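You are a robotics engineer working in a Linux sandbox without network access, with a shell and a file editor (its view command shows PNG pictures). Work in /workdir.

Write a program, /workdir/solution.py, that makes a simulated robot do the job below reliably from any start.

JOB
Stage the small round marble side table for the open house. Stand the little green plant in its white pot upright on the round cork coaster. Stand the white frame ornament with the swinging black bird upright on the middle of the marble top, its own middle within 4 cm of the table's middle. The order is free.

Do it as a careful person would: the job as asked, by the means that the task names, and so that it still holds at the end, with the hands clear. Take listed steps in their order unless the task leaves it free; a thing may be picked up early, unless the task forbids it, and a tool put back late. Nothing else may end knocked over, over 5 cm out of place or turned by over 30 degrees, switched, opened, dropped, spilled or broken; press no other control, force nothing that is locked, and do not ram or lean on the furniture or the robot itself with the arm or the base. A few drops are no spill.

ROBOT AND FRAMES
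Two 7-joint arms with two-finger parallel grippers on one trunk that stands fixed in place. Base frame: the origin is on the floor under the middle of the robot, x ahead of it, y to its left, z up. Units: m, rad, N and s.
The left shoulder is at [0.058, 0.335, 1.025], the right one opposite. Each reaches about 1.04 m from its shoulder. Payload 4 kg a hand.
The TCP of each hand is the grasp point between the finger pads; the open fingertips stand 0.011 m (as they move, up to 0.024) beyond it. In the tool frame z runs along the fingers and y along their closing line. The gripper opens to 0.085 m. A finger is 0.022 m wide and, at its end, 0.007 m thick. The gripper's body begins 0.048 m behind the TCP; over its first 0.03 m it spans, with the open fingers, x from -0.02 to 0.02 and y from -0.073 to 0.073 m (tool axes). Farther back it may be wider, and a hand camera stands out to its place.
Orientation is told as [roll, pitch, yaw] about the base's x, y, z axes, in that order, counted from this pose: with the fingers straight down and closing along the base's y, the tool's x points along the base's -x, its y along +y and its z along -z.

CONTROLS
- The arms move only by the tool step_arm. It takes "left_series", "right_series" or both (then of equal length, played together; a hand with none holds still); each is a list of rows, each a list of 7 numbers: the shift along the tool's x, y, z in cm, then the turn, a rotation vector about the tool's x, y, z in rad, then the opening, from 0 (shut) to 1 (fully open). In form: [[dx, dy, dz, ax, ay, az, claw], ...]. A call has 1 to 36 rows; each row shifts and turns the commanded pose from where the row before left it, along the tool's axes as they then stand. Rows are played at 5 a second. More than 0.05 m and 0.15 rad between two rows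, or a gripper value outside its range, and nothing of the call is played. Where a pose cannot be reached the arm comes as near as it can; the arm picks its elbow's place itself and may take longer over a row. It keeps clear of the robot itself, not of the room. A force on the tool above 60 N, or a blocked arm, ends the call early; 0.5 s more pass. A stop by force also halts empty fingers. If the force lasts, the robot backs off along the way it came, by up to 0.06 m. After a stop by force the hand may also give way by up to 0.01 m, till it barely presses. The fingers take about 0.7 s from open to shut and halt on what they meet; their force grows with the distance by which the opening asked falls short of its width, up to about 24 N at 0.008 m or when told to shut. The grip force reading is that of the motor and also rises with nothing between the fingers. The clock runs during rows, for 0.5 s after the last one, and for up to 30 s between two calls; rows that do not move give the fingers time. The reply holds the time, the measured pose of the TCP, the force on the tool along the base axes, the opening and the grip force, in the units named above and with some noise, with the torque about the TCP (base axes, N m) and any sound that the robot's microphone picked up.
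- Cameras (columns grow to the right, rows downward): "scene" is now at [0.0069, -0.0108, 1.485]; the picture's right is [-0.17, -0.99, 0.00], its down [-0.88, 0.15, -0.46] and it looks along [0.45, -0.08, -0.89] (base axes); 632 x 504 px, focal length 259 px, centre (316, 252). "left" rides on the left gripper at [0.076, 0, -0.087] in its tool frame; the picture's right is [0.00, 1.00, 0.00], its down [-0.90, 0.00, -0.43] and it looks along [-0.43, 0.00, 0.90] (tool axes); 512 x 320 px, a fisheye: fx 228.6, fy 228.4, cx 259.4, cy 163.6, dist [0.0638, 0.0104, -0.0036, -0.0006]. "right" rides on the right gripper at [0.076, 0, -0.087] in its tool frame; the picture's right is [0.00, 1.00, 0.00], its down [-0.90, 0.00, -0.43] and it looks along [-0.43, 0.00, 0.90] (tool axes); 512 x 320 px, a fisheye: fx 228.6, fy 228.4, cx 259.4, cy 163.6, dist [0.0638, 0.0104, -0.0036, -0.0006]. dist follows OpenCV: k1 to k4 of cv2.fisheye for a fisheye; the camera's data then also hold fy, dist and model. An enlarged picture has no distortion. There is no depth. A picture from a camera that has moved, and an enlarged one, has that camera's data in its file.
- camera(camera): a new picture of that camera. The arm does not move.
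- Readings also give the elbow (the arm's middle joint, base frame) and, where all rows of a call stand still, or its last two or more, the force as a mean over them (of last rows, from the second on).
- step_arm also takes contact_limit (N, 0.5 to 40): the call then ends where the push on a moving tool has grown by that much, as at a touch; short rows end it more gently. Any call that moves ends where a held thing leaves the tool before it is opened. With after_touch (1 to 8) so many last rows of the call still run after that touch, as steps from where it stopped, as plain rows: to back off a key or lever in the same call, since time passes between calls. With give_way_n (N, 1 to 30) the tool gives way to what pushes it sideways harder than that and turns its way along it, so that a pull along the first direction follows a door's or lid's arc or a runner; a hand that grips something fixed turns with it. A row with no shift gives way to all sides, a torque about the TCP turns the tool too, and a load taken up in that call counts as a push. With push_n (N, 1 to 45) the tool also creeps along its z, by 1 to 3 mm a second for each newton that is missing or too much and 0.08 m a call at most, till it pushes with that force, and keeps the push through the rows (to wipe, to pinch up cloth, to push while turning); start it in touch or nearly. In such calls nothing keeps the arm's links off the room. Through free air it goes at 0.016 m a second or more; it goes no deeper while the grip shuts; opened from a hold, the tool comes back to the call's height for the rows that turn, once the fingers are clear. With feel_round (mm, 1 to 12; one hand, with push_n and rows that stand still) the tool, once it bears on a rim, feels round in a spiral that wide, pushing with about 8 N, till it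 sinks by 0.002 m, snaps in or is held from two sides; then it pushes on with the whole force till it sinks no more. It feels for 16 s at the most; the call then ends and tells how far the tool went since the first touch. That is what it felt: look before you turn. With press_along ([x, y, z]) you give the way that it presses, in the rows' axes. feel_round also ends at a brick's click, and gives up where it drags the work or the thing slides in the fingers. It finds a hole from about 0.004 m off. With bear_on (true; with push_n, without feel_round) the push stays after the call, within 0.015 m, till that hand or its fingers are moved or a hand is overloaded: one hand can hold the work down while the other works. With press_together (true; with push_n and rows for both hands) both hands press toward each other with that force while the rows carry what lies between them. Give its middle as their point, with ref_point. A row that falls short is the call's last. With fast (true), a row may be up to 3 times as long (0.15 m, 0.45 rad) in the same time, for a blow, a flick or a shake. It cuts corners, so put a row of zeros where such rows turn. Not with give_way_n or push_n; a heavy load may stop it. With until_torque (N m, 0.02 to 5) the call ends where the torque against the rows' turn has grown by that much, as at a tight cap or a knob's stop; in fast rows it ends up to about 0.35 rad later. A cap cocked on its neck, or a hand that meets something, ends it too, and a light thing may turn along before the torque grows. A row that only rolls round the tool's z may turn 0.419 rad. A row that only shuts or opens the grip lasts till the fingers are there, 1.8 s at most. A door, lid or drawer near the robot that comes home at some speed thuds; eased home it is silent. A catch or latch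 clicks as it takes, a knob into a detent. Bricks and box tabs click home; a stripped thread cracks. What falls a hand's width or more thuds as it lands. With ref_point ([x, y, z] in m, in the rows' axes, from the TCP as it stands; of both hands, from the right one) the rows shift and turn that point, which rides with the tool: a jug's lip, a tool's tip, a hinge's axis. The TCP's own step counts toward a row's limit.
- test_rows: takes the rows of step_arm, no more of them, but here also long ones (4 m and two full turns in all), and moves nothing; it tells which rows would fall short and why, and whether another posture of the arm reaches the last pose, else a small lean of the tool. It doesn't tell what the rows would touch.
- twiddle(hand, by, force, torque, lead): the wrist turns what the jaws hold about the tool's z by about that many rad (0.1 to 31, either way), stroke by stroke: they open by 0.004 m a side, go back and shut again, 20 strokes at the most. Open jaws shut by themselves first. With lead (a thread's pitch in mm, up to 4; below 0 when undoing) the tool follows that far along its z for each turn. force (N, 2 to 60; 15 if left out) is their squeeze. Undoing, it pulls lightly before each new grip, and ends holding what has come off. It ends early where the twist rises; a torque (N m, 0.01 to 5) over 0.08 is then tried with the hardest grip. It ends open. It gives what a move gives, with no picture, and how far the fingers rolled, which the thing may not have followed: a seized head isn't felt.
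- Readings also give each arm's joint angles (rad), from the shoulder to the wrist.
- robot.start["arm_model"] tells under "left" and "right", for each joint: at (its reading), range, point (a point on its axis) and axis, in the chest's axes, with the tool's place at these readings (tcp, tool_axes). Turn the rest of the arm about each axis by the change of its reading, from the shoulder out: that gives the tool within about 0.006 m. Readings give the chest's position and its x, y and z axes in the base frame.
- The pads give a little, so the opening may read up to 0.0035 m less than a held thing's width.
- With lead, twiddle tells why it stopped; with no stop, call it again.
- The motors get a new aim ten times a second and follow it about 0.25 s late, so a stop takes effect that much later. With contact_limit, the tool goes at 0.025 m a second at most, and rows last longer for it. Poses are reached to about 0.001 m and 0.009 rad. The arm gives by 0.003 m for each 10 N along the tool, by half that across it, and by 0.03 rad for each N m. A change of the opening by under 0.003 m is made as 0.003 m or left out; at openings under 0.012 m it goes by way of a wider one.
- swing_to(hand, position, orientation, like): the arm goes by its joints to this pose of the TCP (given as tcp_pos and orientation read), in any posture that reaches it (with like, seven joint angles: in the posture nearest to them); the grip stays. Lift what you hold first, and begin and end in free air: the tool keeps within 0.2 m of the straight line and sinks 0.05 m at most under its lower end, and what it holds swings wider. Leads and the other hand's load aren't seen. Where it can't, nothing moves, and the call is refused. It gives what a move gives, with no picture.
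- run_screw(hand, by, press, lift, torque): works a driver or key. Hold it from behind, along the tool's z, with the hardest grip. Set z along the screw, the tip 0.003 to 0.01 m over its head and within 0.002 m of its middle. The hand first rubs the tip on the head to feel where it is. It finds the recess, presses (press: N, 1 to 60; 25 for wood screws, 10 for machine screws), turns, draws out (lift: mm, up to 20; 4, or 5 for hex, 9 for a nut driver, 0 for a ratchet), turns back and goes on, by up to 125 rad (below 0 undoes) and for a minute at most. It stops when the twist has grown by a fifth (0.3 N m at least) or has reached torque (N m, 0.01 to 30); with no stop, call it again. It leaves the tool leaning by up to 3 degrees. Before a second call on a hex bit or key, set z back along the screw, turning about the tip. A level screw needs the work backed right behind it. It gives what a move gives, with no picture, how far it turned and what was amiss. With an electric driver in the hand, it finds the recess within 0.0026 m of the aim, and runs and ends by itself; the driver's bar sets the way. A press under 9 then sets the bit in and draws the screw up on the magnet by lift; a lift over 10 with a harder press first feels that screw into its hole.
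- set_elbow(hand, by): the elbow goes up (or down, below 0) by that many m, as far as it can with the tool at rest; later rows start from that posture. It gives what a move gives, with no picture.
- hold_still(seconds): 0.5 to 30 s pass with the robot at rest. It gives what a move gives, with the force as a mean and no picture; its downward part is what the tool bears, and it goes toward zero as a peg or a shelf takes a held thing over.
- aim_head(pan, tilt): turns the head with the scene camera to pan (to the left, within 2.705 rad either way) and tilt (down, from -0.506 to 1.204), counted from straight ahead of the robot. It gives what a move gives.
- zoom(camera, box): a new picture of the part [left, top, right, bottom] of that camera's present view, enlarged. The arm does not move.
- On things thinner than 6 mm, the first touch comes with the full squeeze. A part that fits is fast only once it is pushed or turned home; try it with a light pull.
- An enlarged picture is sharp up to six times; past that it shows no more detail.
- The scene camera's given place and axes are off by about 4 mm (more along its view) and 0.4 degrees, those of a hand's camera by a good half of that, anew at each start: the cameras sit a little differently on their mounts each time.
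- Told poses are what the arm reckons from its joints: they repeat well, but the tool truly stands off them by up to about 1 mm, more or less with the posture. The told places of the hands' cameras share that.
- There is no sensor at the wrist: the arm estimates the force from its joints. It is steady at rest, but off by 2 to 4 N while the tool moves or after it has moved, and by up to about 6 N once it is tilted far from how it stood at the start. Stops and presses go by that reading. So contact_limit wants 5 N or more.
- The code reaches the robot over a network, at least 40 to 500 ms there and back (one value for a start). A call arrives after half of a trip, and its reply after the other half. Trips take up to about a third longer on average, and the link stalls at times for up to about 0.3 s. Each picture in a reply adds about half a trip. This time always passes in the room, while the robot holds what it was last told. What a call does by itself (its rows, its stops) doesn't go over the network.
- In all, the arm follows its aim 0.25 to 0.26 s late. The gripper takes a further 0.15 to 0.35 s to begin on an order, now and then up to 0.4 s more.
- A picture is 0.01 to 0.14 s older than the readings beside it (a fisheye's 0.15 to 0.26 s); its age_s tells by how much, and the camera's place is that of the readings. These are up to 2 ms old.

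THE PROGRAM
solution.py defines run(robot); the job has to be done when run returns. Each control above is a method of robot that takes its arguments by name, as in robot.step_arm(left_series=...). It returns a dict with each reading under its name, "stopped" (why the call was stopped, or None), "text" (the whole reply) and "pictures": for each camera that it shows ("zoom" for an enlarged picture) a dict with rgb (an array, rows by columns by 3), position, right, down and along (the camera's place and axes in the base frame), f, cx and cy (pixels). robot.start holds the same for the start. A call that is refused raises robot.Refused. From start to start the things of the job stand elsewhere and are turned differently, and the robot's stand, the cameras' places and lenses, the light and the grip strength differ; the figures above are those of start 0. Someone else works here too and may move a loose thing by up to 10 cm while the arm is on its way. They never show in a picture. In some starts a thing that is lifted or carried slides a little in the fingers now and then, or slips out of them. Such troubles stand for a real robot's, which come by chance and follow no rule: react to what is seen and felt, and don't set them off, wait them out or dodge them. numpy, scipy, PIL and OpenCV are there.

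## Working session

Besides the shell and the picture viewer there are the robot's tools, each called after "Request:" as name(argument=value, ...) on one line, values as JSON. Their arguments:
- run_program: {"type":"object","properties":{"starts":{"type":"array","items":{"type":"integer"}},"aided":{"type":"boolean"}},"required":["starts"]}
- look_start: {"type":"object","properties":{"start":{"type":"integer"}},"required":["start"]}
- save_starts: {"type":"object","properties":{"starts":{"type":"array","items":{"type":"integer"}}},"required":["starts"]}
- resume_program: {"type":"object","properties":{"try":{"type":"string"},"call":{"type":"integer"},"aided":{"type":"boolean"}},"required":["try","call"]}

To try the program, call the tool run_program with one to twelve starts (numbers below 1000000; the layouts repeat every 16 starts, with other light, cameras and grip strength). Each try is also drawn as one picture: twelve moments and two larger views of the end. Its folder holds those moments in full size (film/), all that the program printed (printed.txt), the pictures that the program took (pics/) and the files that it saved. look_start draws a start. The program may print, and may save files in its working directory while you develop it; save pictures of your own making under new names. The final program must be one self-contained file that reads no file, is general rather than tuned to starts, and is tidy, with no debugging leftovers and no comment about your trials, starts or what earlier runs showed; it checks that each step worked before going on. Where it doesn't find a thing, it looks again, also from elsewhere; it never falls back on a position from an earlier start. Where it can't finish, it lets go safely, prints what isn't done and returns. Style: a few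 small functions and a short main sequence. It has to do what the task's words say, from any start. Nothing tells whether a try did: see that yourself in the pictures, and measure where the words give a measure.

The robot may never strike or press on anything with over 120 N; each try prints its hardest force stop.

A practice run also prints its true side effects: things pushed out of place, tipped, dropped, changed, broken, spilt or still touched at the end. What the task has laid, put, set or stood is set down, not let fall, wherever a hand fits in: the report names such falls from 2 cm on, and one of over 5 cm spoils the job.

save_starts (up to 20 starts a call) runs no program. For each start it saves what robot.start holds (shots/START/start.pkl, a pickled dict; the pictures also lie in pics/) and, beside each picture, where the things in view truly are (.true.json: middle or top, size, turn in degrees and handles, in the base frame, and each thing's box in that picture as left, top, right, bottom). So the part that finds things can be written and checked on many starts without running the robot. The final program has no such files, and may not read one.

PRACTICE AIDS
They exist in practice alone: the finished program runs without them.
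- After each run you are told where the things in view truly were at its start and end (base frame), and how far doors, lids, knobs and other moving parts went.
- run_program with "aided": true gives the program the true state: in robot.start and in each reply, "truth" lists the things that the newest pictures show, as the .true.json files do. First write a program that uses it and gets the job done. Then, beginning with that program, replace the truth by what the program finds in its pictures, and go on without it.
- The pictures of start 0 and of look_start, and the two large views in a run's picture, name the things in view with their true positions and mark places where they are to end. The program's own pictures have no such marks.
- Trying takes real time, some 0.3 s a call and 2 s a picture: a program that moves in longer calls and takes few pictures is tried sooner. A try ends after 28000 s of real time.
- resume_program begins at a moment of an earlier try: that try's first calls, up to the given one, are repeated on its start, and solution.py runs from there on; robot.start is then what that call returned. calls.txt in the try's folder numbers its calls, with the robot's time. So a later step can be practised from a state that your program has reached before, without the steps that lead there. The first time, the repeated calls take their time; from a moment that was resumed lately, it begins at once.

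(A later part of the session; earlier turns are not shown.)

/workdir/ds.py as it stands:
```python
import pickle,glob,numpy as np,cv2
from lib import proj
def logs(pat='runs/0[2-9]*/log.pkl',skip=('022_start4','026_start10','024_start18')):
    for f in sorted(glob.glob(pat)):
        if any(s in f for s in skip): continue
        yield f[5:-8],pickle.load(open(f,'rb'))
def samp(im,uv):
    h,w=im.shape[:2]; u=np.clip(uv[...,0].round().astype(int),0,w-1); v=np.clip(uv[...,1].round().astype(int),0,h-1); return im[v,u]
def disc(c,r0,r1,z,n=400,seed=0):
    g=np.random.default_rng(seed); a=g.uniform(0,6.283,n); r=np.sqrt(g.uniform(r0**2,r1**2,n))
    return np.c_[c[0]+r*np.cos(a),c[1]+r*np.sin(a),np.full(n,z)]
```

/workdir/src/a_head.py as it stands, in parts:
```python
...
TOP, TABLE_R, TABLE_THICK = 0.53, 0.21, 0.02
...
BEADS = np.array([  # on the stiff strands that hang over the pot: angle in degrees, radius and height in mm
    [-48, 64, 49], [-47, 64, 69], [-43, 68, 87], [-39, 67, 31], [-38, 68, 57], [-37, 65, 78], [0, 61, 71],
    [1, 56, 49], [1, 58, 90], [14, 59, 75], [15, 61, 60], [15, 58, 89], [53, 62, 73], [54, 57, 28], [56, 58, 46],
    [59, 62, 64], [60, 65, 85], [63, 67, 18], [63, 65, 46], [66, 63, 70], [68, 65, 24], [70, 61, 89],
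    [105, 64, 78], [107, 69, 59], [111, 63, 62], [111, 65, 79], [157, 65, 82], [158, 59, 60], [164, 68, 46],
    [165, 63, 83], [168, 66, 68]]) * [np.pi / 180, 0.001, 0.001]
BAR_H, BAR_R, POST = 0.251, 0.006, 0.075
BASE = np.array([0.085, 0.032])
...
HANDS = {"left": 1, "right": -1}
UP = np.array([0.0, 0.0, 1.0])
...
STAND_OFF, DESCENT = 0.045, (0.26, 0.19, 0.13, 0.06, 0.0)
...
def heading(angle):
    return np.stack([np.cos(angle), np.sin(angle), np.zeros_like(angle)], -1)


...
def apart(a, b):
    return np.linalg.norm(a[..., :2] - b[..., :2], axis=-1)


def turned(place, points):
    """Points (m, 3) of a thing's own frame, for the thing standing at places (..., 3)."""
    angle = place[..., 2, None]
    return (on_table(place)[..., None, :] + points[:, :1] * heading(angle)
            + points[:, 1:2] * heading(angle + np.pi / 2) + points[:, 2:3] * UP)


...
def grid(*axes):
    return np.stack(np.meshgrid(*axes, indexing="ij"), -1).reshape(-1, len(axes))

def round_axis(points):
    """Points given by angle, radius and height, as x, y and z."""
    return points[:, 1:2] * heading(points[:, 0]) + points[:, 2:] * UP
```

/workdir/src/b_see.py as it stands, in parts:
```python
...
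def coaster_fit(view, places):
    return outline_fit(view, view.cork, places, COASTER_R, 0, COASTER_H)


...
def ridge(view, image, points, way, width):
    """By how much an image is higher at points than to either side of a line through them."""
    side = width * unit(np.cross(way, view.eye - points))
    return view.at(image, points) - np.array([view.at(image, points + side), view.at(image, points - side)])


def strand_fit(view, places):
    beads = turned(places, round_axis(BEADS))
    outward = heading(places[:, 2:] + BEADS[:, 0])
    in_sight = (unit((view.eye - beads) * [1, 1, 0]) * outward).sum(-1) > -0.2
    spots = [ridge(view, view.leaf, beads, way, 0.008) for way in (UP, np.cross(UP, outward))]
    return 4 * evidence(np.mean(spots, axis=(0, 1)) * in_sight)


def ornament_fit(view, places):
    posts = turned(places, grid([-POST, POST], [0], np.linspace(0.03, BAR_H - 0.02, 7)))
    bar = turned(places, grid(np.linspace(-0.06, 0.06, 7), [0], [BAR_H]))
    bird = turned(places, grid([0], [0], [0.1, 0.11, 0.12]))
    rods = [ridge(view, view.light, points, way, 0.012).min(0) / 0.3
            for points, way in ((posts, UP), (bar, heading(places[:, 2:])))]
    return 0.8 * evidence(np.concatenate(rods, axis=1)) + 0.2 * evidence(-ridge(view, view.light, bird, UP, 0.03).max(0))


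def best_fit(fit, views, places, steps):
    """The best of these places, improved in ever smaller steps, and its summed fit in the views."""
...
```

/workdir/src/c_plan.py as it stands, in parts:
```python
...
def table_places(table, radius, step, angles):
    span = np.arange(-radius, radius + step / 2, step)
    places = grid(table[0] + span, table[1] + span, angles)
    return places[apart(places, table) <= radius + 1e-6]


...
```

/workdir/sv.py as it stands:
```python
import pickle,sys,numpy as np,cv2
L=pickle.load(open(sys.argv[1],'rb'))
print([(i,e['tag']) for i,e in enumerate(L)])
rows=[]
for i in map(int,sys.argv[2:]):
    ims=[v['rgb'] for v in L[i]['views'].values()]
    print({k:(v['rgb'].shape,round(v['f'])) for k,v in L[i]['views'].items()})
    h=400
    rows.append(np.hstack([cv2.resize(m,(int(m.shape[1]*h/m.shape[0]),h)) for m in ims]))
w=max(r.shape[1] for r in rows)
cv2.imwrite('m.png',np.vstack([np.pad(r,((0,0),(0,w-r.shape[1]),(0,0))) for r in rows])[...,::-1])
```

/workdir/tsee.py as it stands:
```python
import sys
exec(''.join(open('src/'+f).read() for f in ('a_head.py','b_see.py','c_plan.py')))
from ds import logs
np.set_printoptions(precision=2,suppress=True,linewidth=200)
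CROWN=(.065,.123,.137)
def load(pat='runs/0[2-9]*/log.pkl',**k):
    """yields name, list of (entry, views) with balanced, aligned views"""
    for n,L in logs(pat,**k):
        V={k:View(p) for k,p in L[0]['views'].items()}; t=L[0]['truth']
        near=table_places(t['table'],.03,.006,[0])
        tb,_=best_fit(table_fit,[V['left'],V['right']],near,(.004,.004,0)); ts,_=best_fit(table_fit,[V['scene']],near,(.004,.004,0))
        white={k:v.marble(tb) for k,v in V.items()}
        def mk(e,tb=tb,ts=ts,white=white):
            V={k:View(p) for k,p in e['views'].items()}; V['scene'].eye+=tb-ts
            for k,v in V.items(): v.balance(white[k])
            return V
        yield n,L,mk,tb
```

```bash
cd /workdir; python - <<'EOF'
s=open('src/b_see.py').read()
s=s.replace('''    rods = [ridge(view, view.light, points, way, 0.012).min(0) / 0.3
            for points, way in ((posts, UP), (bar, heading(places[:, 2:])))]''','''    rods = [ridge(view, view.light, points, way, width).min(0) / 0.3
            for points, way in ((posts, UP), (bar, heading(places[:, 2:]))) for width in (0.008, 0.013)]''')
open('src/b_see.py','w').write(s)
EOF
cat > t4.py <<'EOF'
exec(open('tsee.py').read())
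from scipy.optimize import minimize
D=[]
for n,L,mk,tb in load():
    if n[:3] in('022','024','026'): continue
    for e in (L[0],L[-1]): D+= [(v,e['truth']['ornament']) for v in mk(e).values()]
def f(q):
    global POST,BAR_H
    POST,BAR_H=q[:2]/1e3
    return -np.mean([ornament_fit(v,(p+q[2]*1e-3*heading(p[2])+q[3]*1e-3*heading(p[2]+np.pi/2)+[q[4]*1e-3,0,0])[None])[0] for v,p in D])
x0=np.array([75,251,0,0,0.])
r=minimize(f,x0,method='Nelder-Mead',options=dict(initial_simplex=np.vstack([x0,x0+2*np.eye(5)]))); print(r.x,r.fun,f(x0))
for k in range(3):
    D0=D; D=D0[k::3]; r=minimize(f,x0,method='Nelder-Mead',options=dict(initial_simplex=np.vstack([x0,x0+2*np.eye(5)]))); print(k,r.x,r.fun,f(x0)); D=D0
EOF
python t4.py; python sv.py runs/028_start8/log.pkl 14 16 17 18 >/dev/null
```

```text
[ 75.92 252.04  -1.12   0.21  -2.64] -0.6161215901374817 -0.5230859
0 [ 77.07 240.35  -0.27  -0.16   7.47] -0.7770352959632874 -0.7146347
1 [ 75.86 253.39  -0.65   0.66  -2.66] -0.5262830257415771 -0.40447026
2 [ 76.19 252.81  -0.75  -0.46  -3.5 ] -0.6094008684158325 -0.4501527
```

View /workdir/m.png

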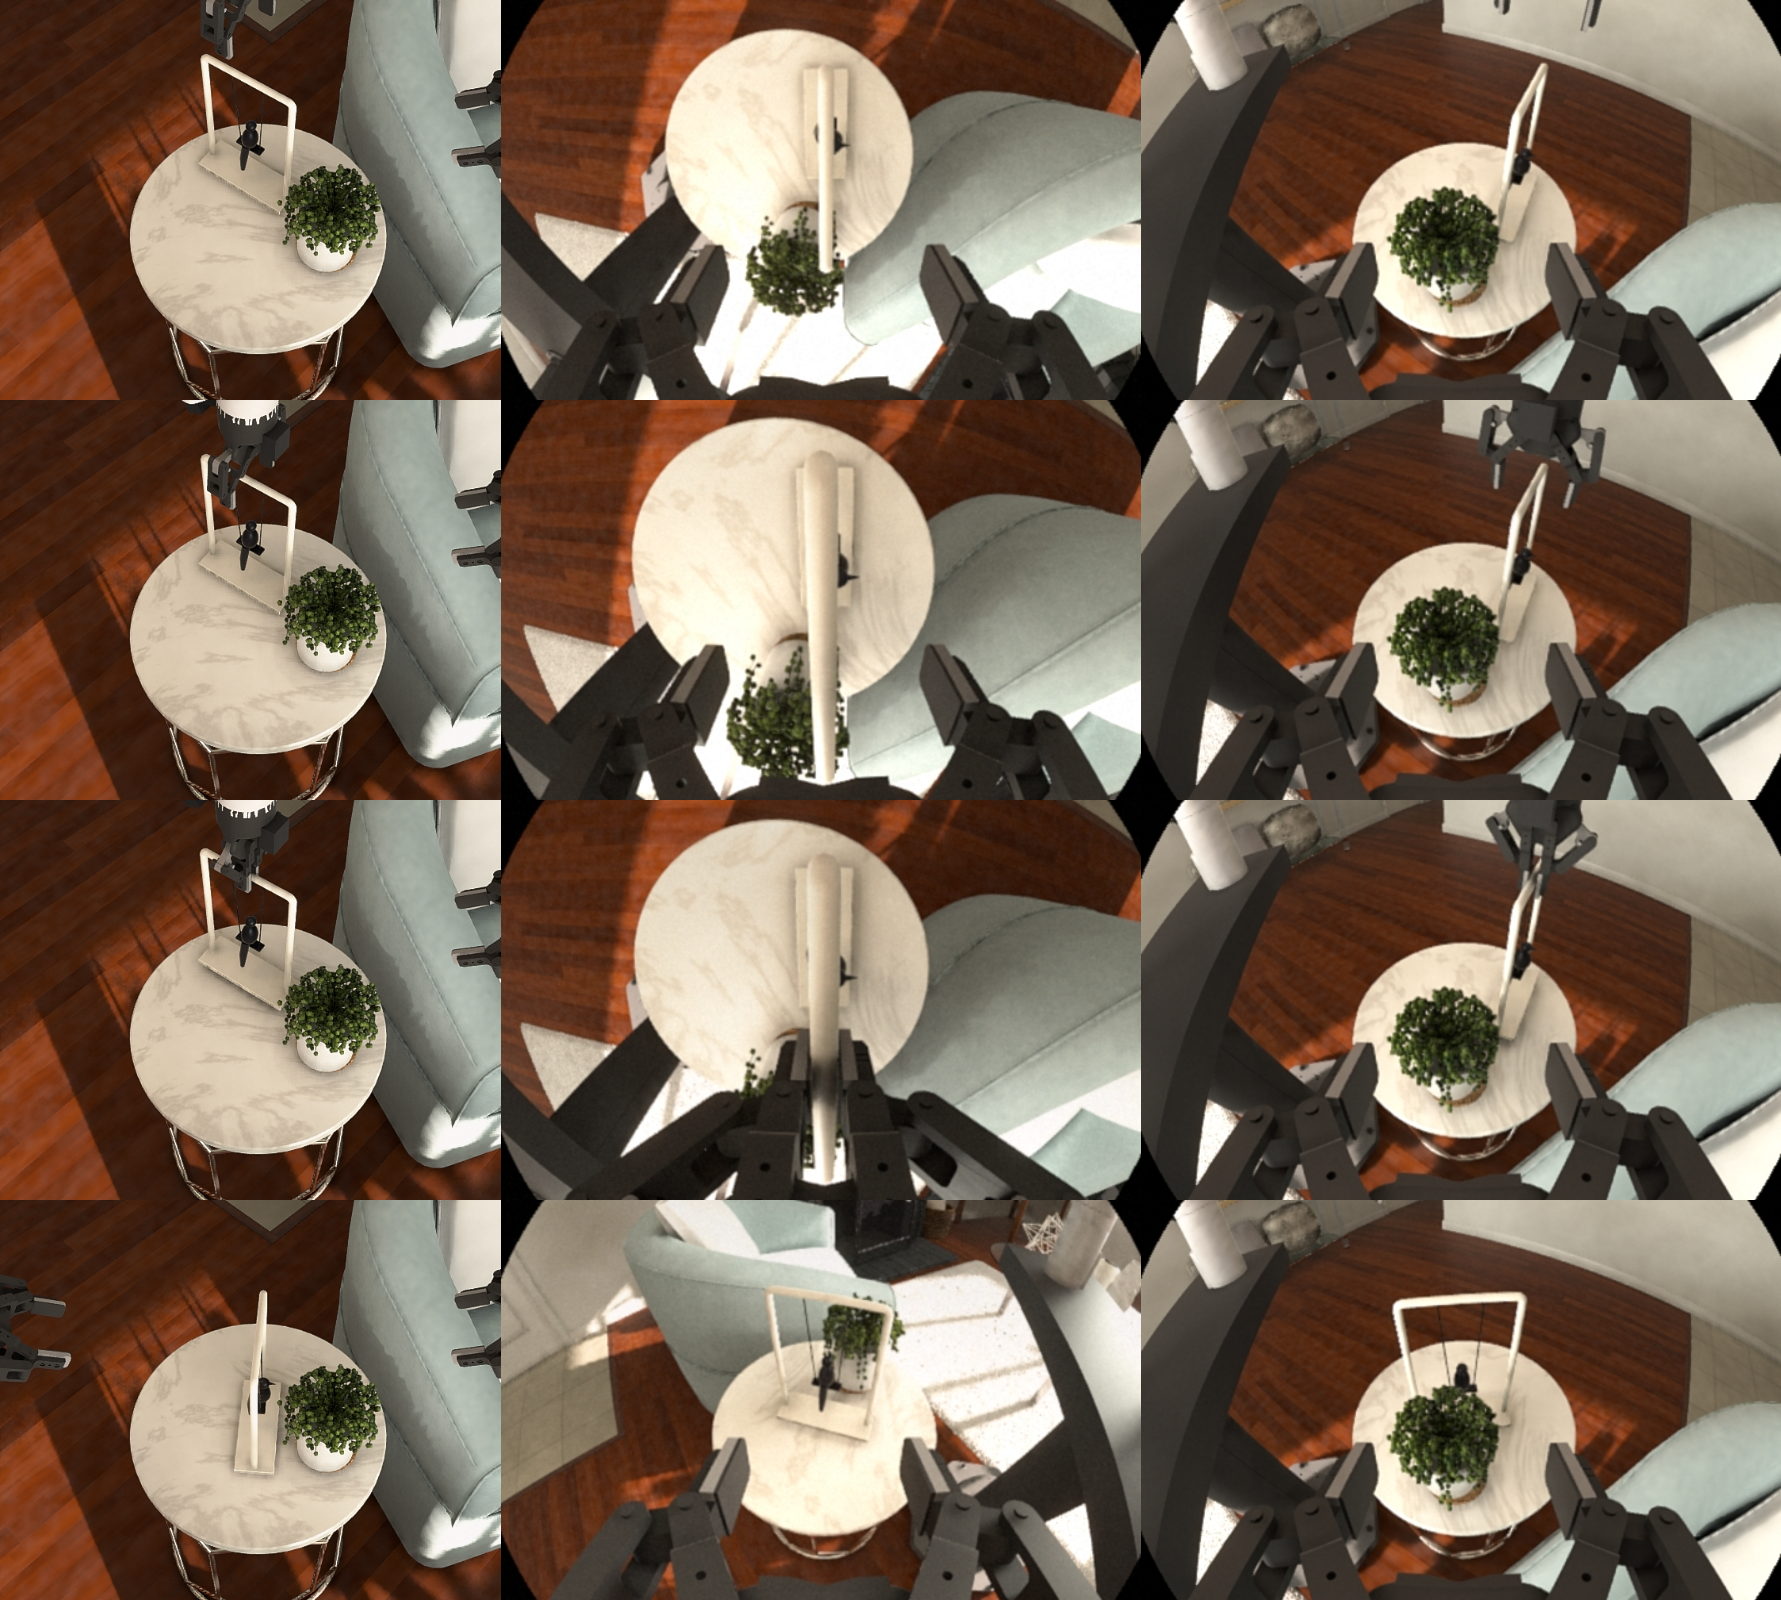

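```bash
cd /workdir; sed -i 's/BAR_H, BAR_R, POST = 0.251, 0.006, 0.075/BAR_H, POST = 0.251, 0.076/' src/a_head.py; grep -n "BAR_R\|CROWN_R\|CROWN_H\|POT_R\|POT_H" src/[a-d]_*.py src/e_main.py; python - <<'EOF'
s=open('src/b_see.py').read()
s=s.replace("    beads = turned(places, round_axis(BEADS))\n    outward = heading(places[:, 2:] + BEADS[:, 0])","    beads = turned(places, round_axis(BEADS)) + places[:, 3:, None] * UP\n    outward = heading(places[:, 2:3] + BEADS[:, 0])")
open('src/b_see.py','w').write(s)
EOF
cat > t5.py <<'EOF'
exec(open('tsee.py').read())
import collections,pickle
R=[]
def err(x,m=360): return [*(x[:2]*1e3),(np.degrees(x[2])+m/2)%m-m/2]
for n,L,mk,tb in load(skip=('021_start4','022_','024','026')):
  for i,e in enumerate(L):
    t=e['truth']; V=list(mk(e).values()); zl=min(e['poses'][h][0][2] for h in HANDS)-TOP
    side=all(abs(e['poses'][h][1][2,2])<.87 and e['poses'][h][0][2]<TOP+.315 for h in HANDS)
    stage=e['tag'] if e['tag']!='look' else ('p%.2f'%zl if side else 'orn')
    on=apart(t['plant'],t['coaster'])<.03
    if stage=='survey' and on: stage='final'
    if stage[0]=='p': stage='p%d'%np.argmin(np.abs(np.array(DESCENT)+.05-zl))
    p,sp=best_fit(crown_fit,V,table_places(tb,.18,.008,[0]),(.004,.004,0))
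    d=np.arange(-.006,.007,.003)
    if stage=='hplant':
        cand=grid(t['plant'][0]+.002+d,t['plant'][1]-.001+d,t['plant'][2]+.01+np.radians(np.arange(-9,10,3)),np.arange(0,.027,.004))
        q,sq=best_fit(strand_fit,V,cand,(.002,.002,.03,.002)); S=sum(strand_fit(v,cand) for v in V); fp=S[cand[:,3]<.009].max()
    else:
        cand=grid(p[0]+d,p[1]+d,np.radians(np.arange(0,360,3)),[.006*on])
        q,sq=best_fit(strand_fit,V,cand,(.002,.002,.03,0)); S=sum(strand_fit(v,cand) for v in V); fp=S[np.abs((cand[:,2]-t['plant'][2]+np.pi)%(2*np.pi)-np.pi)>.3].max()
    cand=table_places(tb,.17,.008,np.radians(np.arange(0,180,6))); S=sum(ornament_fit(v,cand) for v in V)
    o,so=best_fit(ornament_fit,V,cand[[S.argmax()]],(.004,.004,.05)); fo=S[apart(cand,t['ornament'])>.04].max()
    cand=table_places(tb,.18,.008,[0]); S=sum(coaster_fit(v,cand) for v in V)
    c,sc=best_fit(coaster_fit,V,cand,(.004,.004,0)); fc=S[apart(cand,t['coaster'])>.03].max()
    R.append(dict(n=n,i=i,stage=stage,P=[*err(p-t['plant'])[:2],sp],S=[*err(q[:3]-t['plant']),q[3]*1e3,sq,fp],O=[*err(o-t['ornament'],180),so,fo],C=[*err(c-t['coaster'])[:2],sc,fc]))
pickle.dump(R,open('R.pkl','wb'))
EOF
cat > t5s.py <<'EOF'
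import pickle,numpy as np
np.set_printoptions(precision=2,suppress=True,linewidth=200)
R=pickle.load(open('R.pkl','rb'))
for st in sorted({r['stage'] for r in R}):
    r=[x for x in R if x['stage']==st]; print('==',st,len(r))
    for k in 'PSOC':
        a=np.array([x[k] for x in r]); e=np.hypot(a[:,0],a[:,1]); sc=a[:,-1 if k=='P' else -2]
        s=f"  {k} err med {np.median(e):.1f} p90 {np.percentile(e,90):.1f} max {e.max():.0f} score min {sc.min():.2f} med {np.median(sc):.2f}"
        if k in 'SO': s+=f" yaw p90 {np.percentile(abs(a[:,2]),90):.0f} max {abs(a[:,2]).max():.0f}"
        if k!='P': s+=f" fp max {a[:,-1].max():.2f} minratio {(sc/a[:,-1]).min():.2f}"
        if k=='S' and st=='hplant': s+=f" z {np.percentile(a[:,3],[0,5,50,95,100])}"
        print(s)
EOF
time python t5.py; python t5s.py
```

```text
src/a_head.py:18:POT_FOOT_R, POT_R, POT_H, CROWN_R, CROWN_H = 0.0445, 0.047, 0.102, 0.068, 0.125
Still running in the background as job /tmp/bash_jobs.1000/1fdab09b668e (pid 4850).
```

```bash
cat /tmp/bash_jobs.1000/1fdab09b668e/stdout /tmp/bash_jobs.1000/1fdab09b668e/stderr
```

```text
src/a_head.py:18:POT_FOOT_R, POT_R, POT_H, CROWN_R, CROWN_H = 0.0445, 0.047, 0.102, 0.068, 0.125
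== final 30
  P err med 4.1 p90 6.6 max 9 score min 1.53 med 1.73
  S err med 2.8 p90 4.5 max 7 score min 0.77 med 2.49 yaw p90 2 max 132 fp max 1.43 minratio 1.13
  O err med 3.6 p90 5.8 max 6 score min 1.46 med 1.99 yaw p90 1 max 1 fp max 0.72 minratio 2.66
  C err med 3.6 p90 5.5 max 9 score min 0.17 med 0.28 fp max 0.18 minratio 2.99
== horn 13
  P err med 4.1 p90 6.1 max 7 score min 1.06 med 1.36
  S err med 3.3 p90 4.8 max 5 score min 1.46 med 2.45 yaw p90 2 max 2 fp max 1.54 minratio 1.53
  O err med 4.0 p90 8.9 max 119 score min 0.57 med 1.15 yaw p90 2 max 78 fp max 0.62 minratio 1.34
  C err med 2.2 p90 5.0 max 5 score min 0.10 med 0.31 fp max 0.26 minratio 1.95
== hplant 85
  P err med 11.8 p90 18.9 max 23 score min 0.70 med 0.82
  S err med 2.5 p90 3.5 max 5 score min 1.57 med 2.97 yaw p90 1 max 5 fp max 3.52 minratio 1.07 z [ 7.  13.  17.5 22.3 27.5]
  O err med 6.3 p90 102.5 max 196 score min 0.42 med 0.75 yaw p90 48 max 63 fp max 0.61 minratio 1.00
  C err med 3.6 p90 7.5 max 88 score min 0.03 med 0.44 fp max 0.29 minratio 1.13
== orn 72
  P err med 3.1 p90 4.9 max 7 score min 1.01 med 1.69
  S err med 2.9 p90 4.9 max 9 score min 0.87 med 2.50 yaw p90 5 max 159 fp max 1.73 minratio 1.04
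  O err med 3.6 p90 7.1 max 261 score min 0.52 med 1.62 yaw p90 2 max 53 fp max 0.81 minratio 1.01
  C err med 3.2 p90 5.1 max 6 score min 0.17 med 0.45 fp max 0.43 minratio 2.43
== p1 25
  P err med 2.3 p90 4.3 max 6 score min 1.61 med 1.97
  S err med 2.1 p90 4.1 max 4 score min 1.58 med 3.06 yaw p90 1 max 3 fp max 1.87 minratio 1.18
  O err med 4.0 p90 6.0 max 65 score min 0.48 med 1.49 yaw p90 2 max 50 fp max 0.96 minratio 1.26
  C err med 3.2 p90 4.5 max 5 score min 1.48 med 1.75 fp max 0.48 minratio 3.85
== p2 25
  P err med 2.6 p90 4.5 max 5 score min 1.42 med 1.98
  S err med 2.3 p90 3.5 max 10 score min 1.39 med 3.06 yaw p90 2 max 3 fp max 1.88 minratio 1.18
  O err med 3.2 p90 5.5 max 66 score min 0.79 med 1.27 yaw p90 2 max 52 fp max 0.76 minratio 1.29
  C err med 3.2 p90 4.2 max 6 score min 0.74 med 1.43 fp max 0.45 minratio 2.30
== p3 22
  P err med 3.6 p90 4.8 max 6 score min 1.47 med 1.80
  S err med 2.0 p90 3.3 max 3 score min 2.45 med 3.78 yaw p90 1 max 2 fp max 1.97 minratio 1.61
  O err med 3.2 p90 35.0 max 67 score min 0.56 med 1.21 yaw p90 26 max 52 fp max 0.68 minratio 1.18
  C err med 3.9 p90 5.8 max 8 score min 0.14 med 0.89 fp max 0.35 minratio 1.86
== p4 28
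  P err med 4.4 p90 7.8 max 19 score min 0.80 med 0.97
  S err med 2.1 p90 6.6 max 16 score min 1.37 med 3.67 yaw p90 5 max 103 fp max 2.02 minratio 1.05
  O err med 4.1 p90 7.8 max 63 score min 0.55 med 0.85 yaw p90 3 max 49 fp max 0.59 minratio 1.17
  C err med 3.4 p90 6.8 max 9 score min 0.14 med 0.62 fp max 0.43 minratio 1.29
== survey 25
  P err med 2.8 p90 4.5 max 6 score min 1.58 med 1.97
  S err med 2.4 p90 4.2 max 5 score min 1.15 med 3.18 yaw p90 3 max 4 fp max 1.76 minratio 1.16
  O err med 4.1 p90 5.5 max 7 score min 1.25 med 2.03 yaw p90 1 max 1 fp max 0.78 minratio 1.98
  C err med 3.2 p90 4.3 max 4 score min 1.51 med 2.06 fp max 0.49 minratio 3.89

real	11m55.195s
user	11m25.743s
sys	0m27.207s
```

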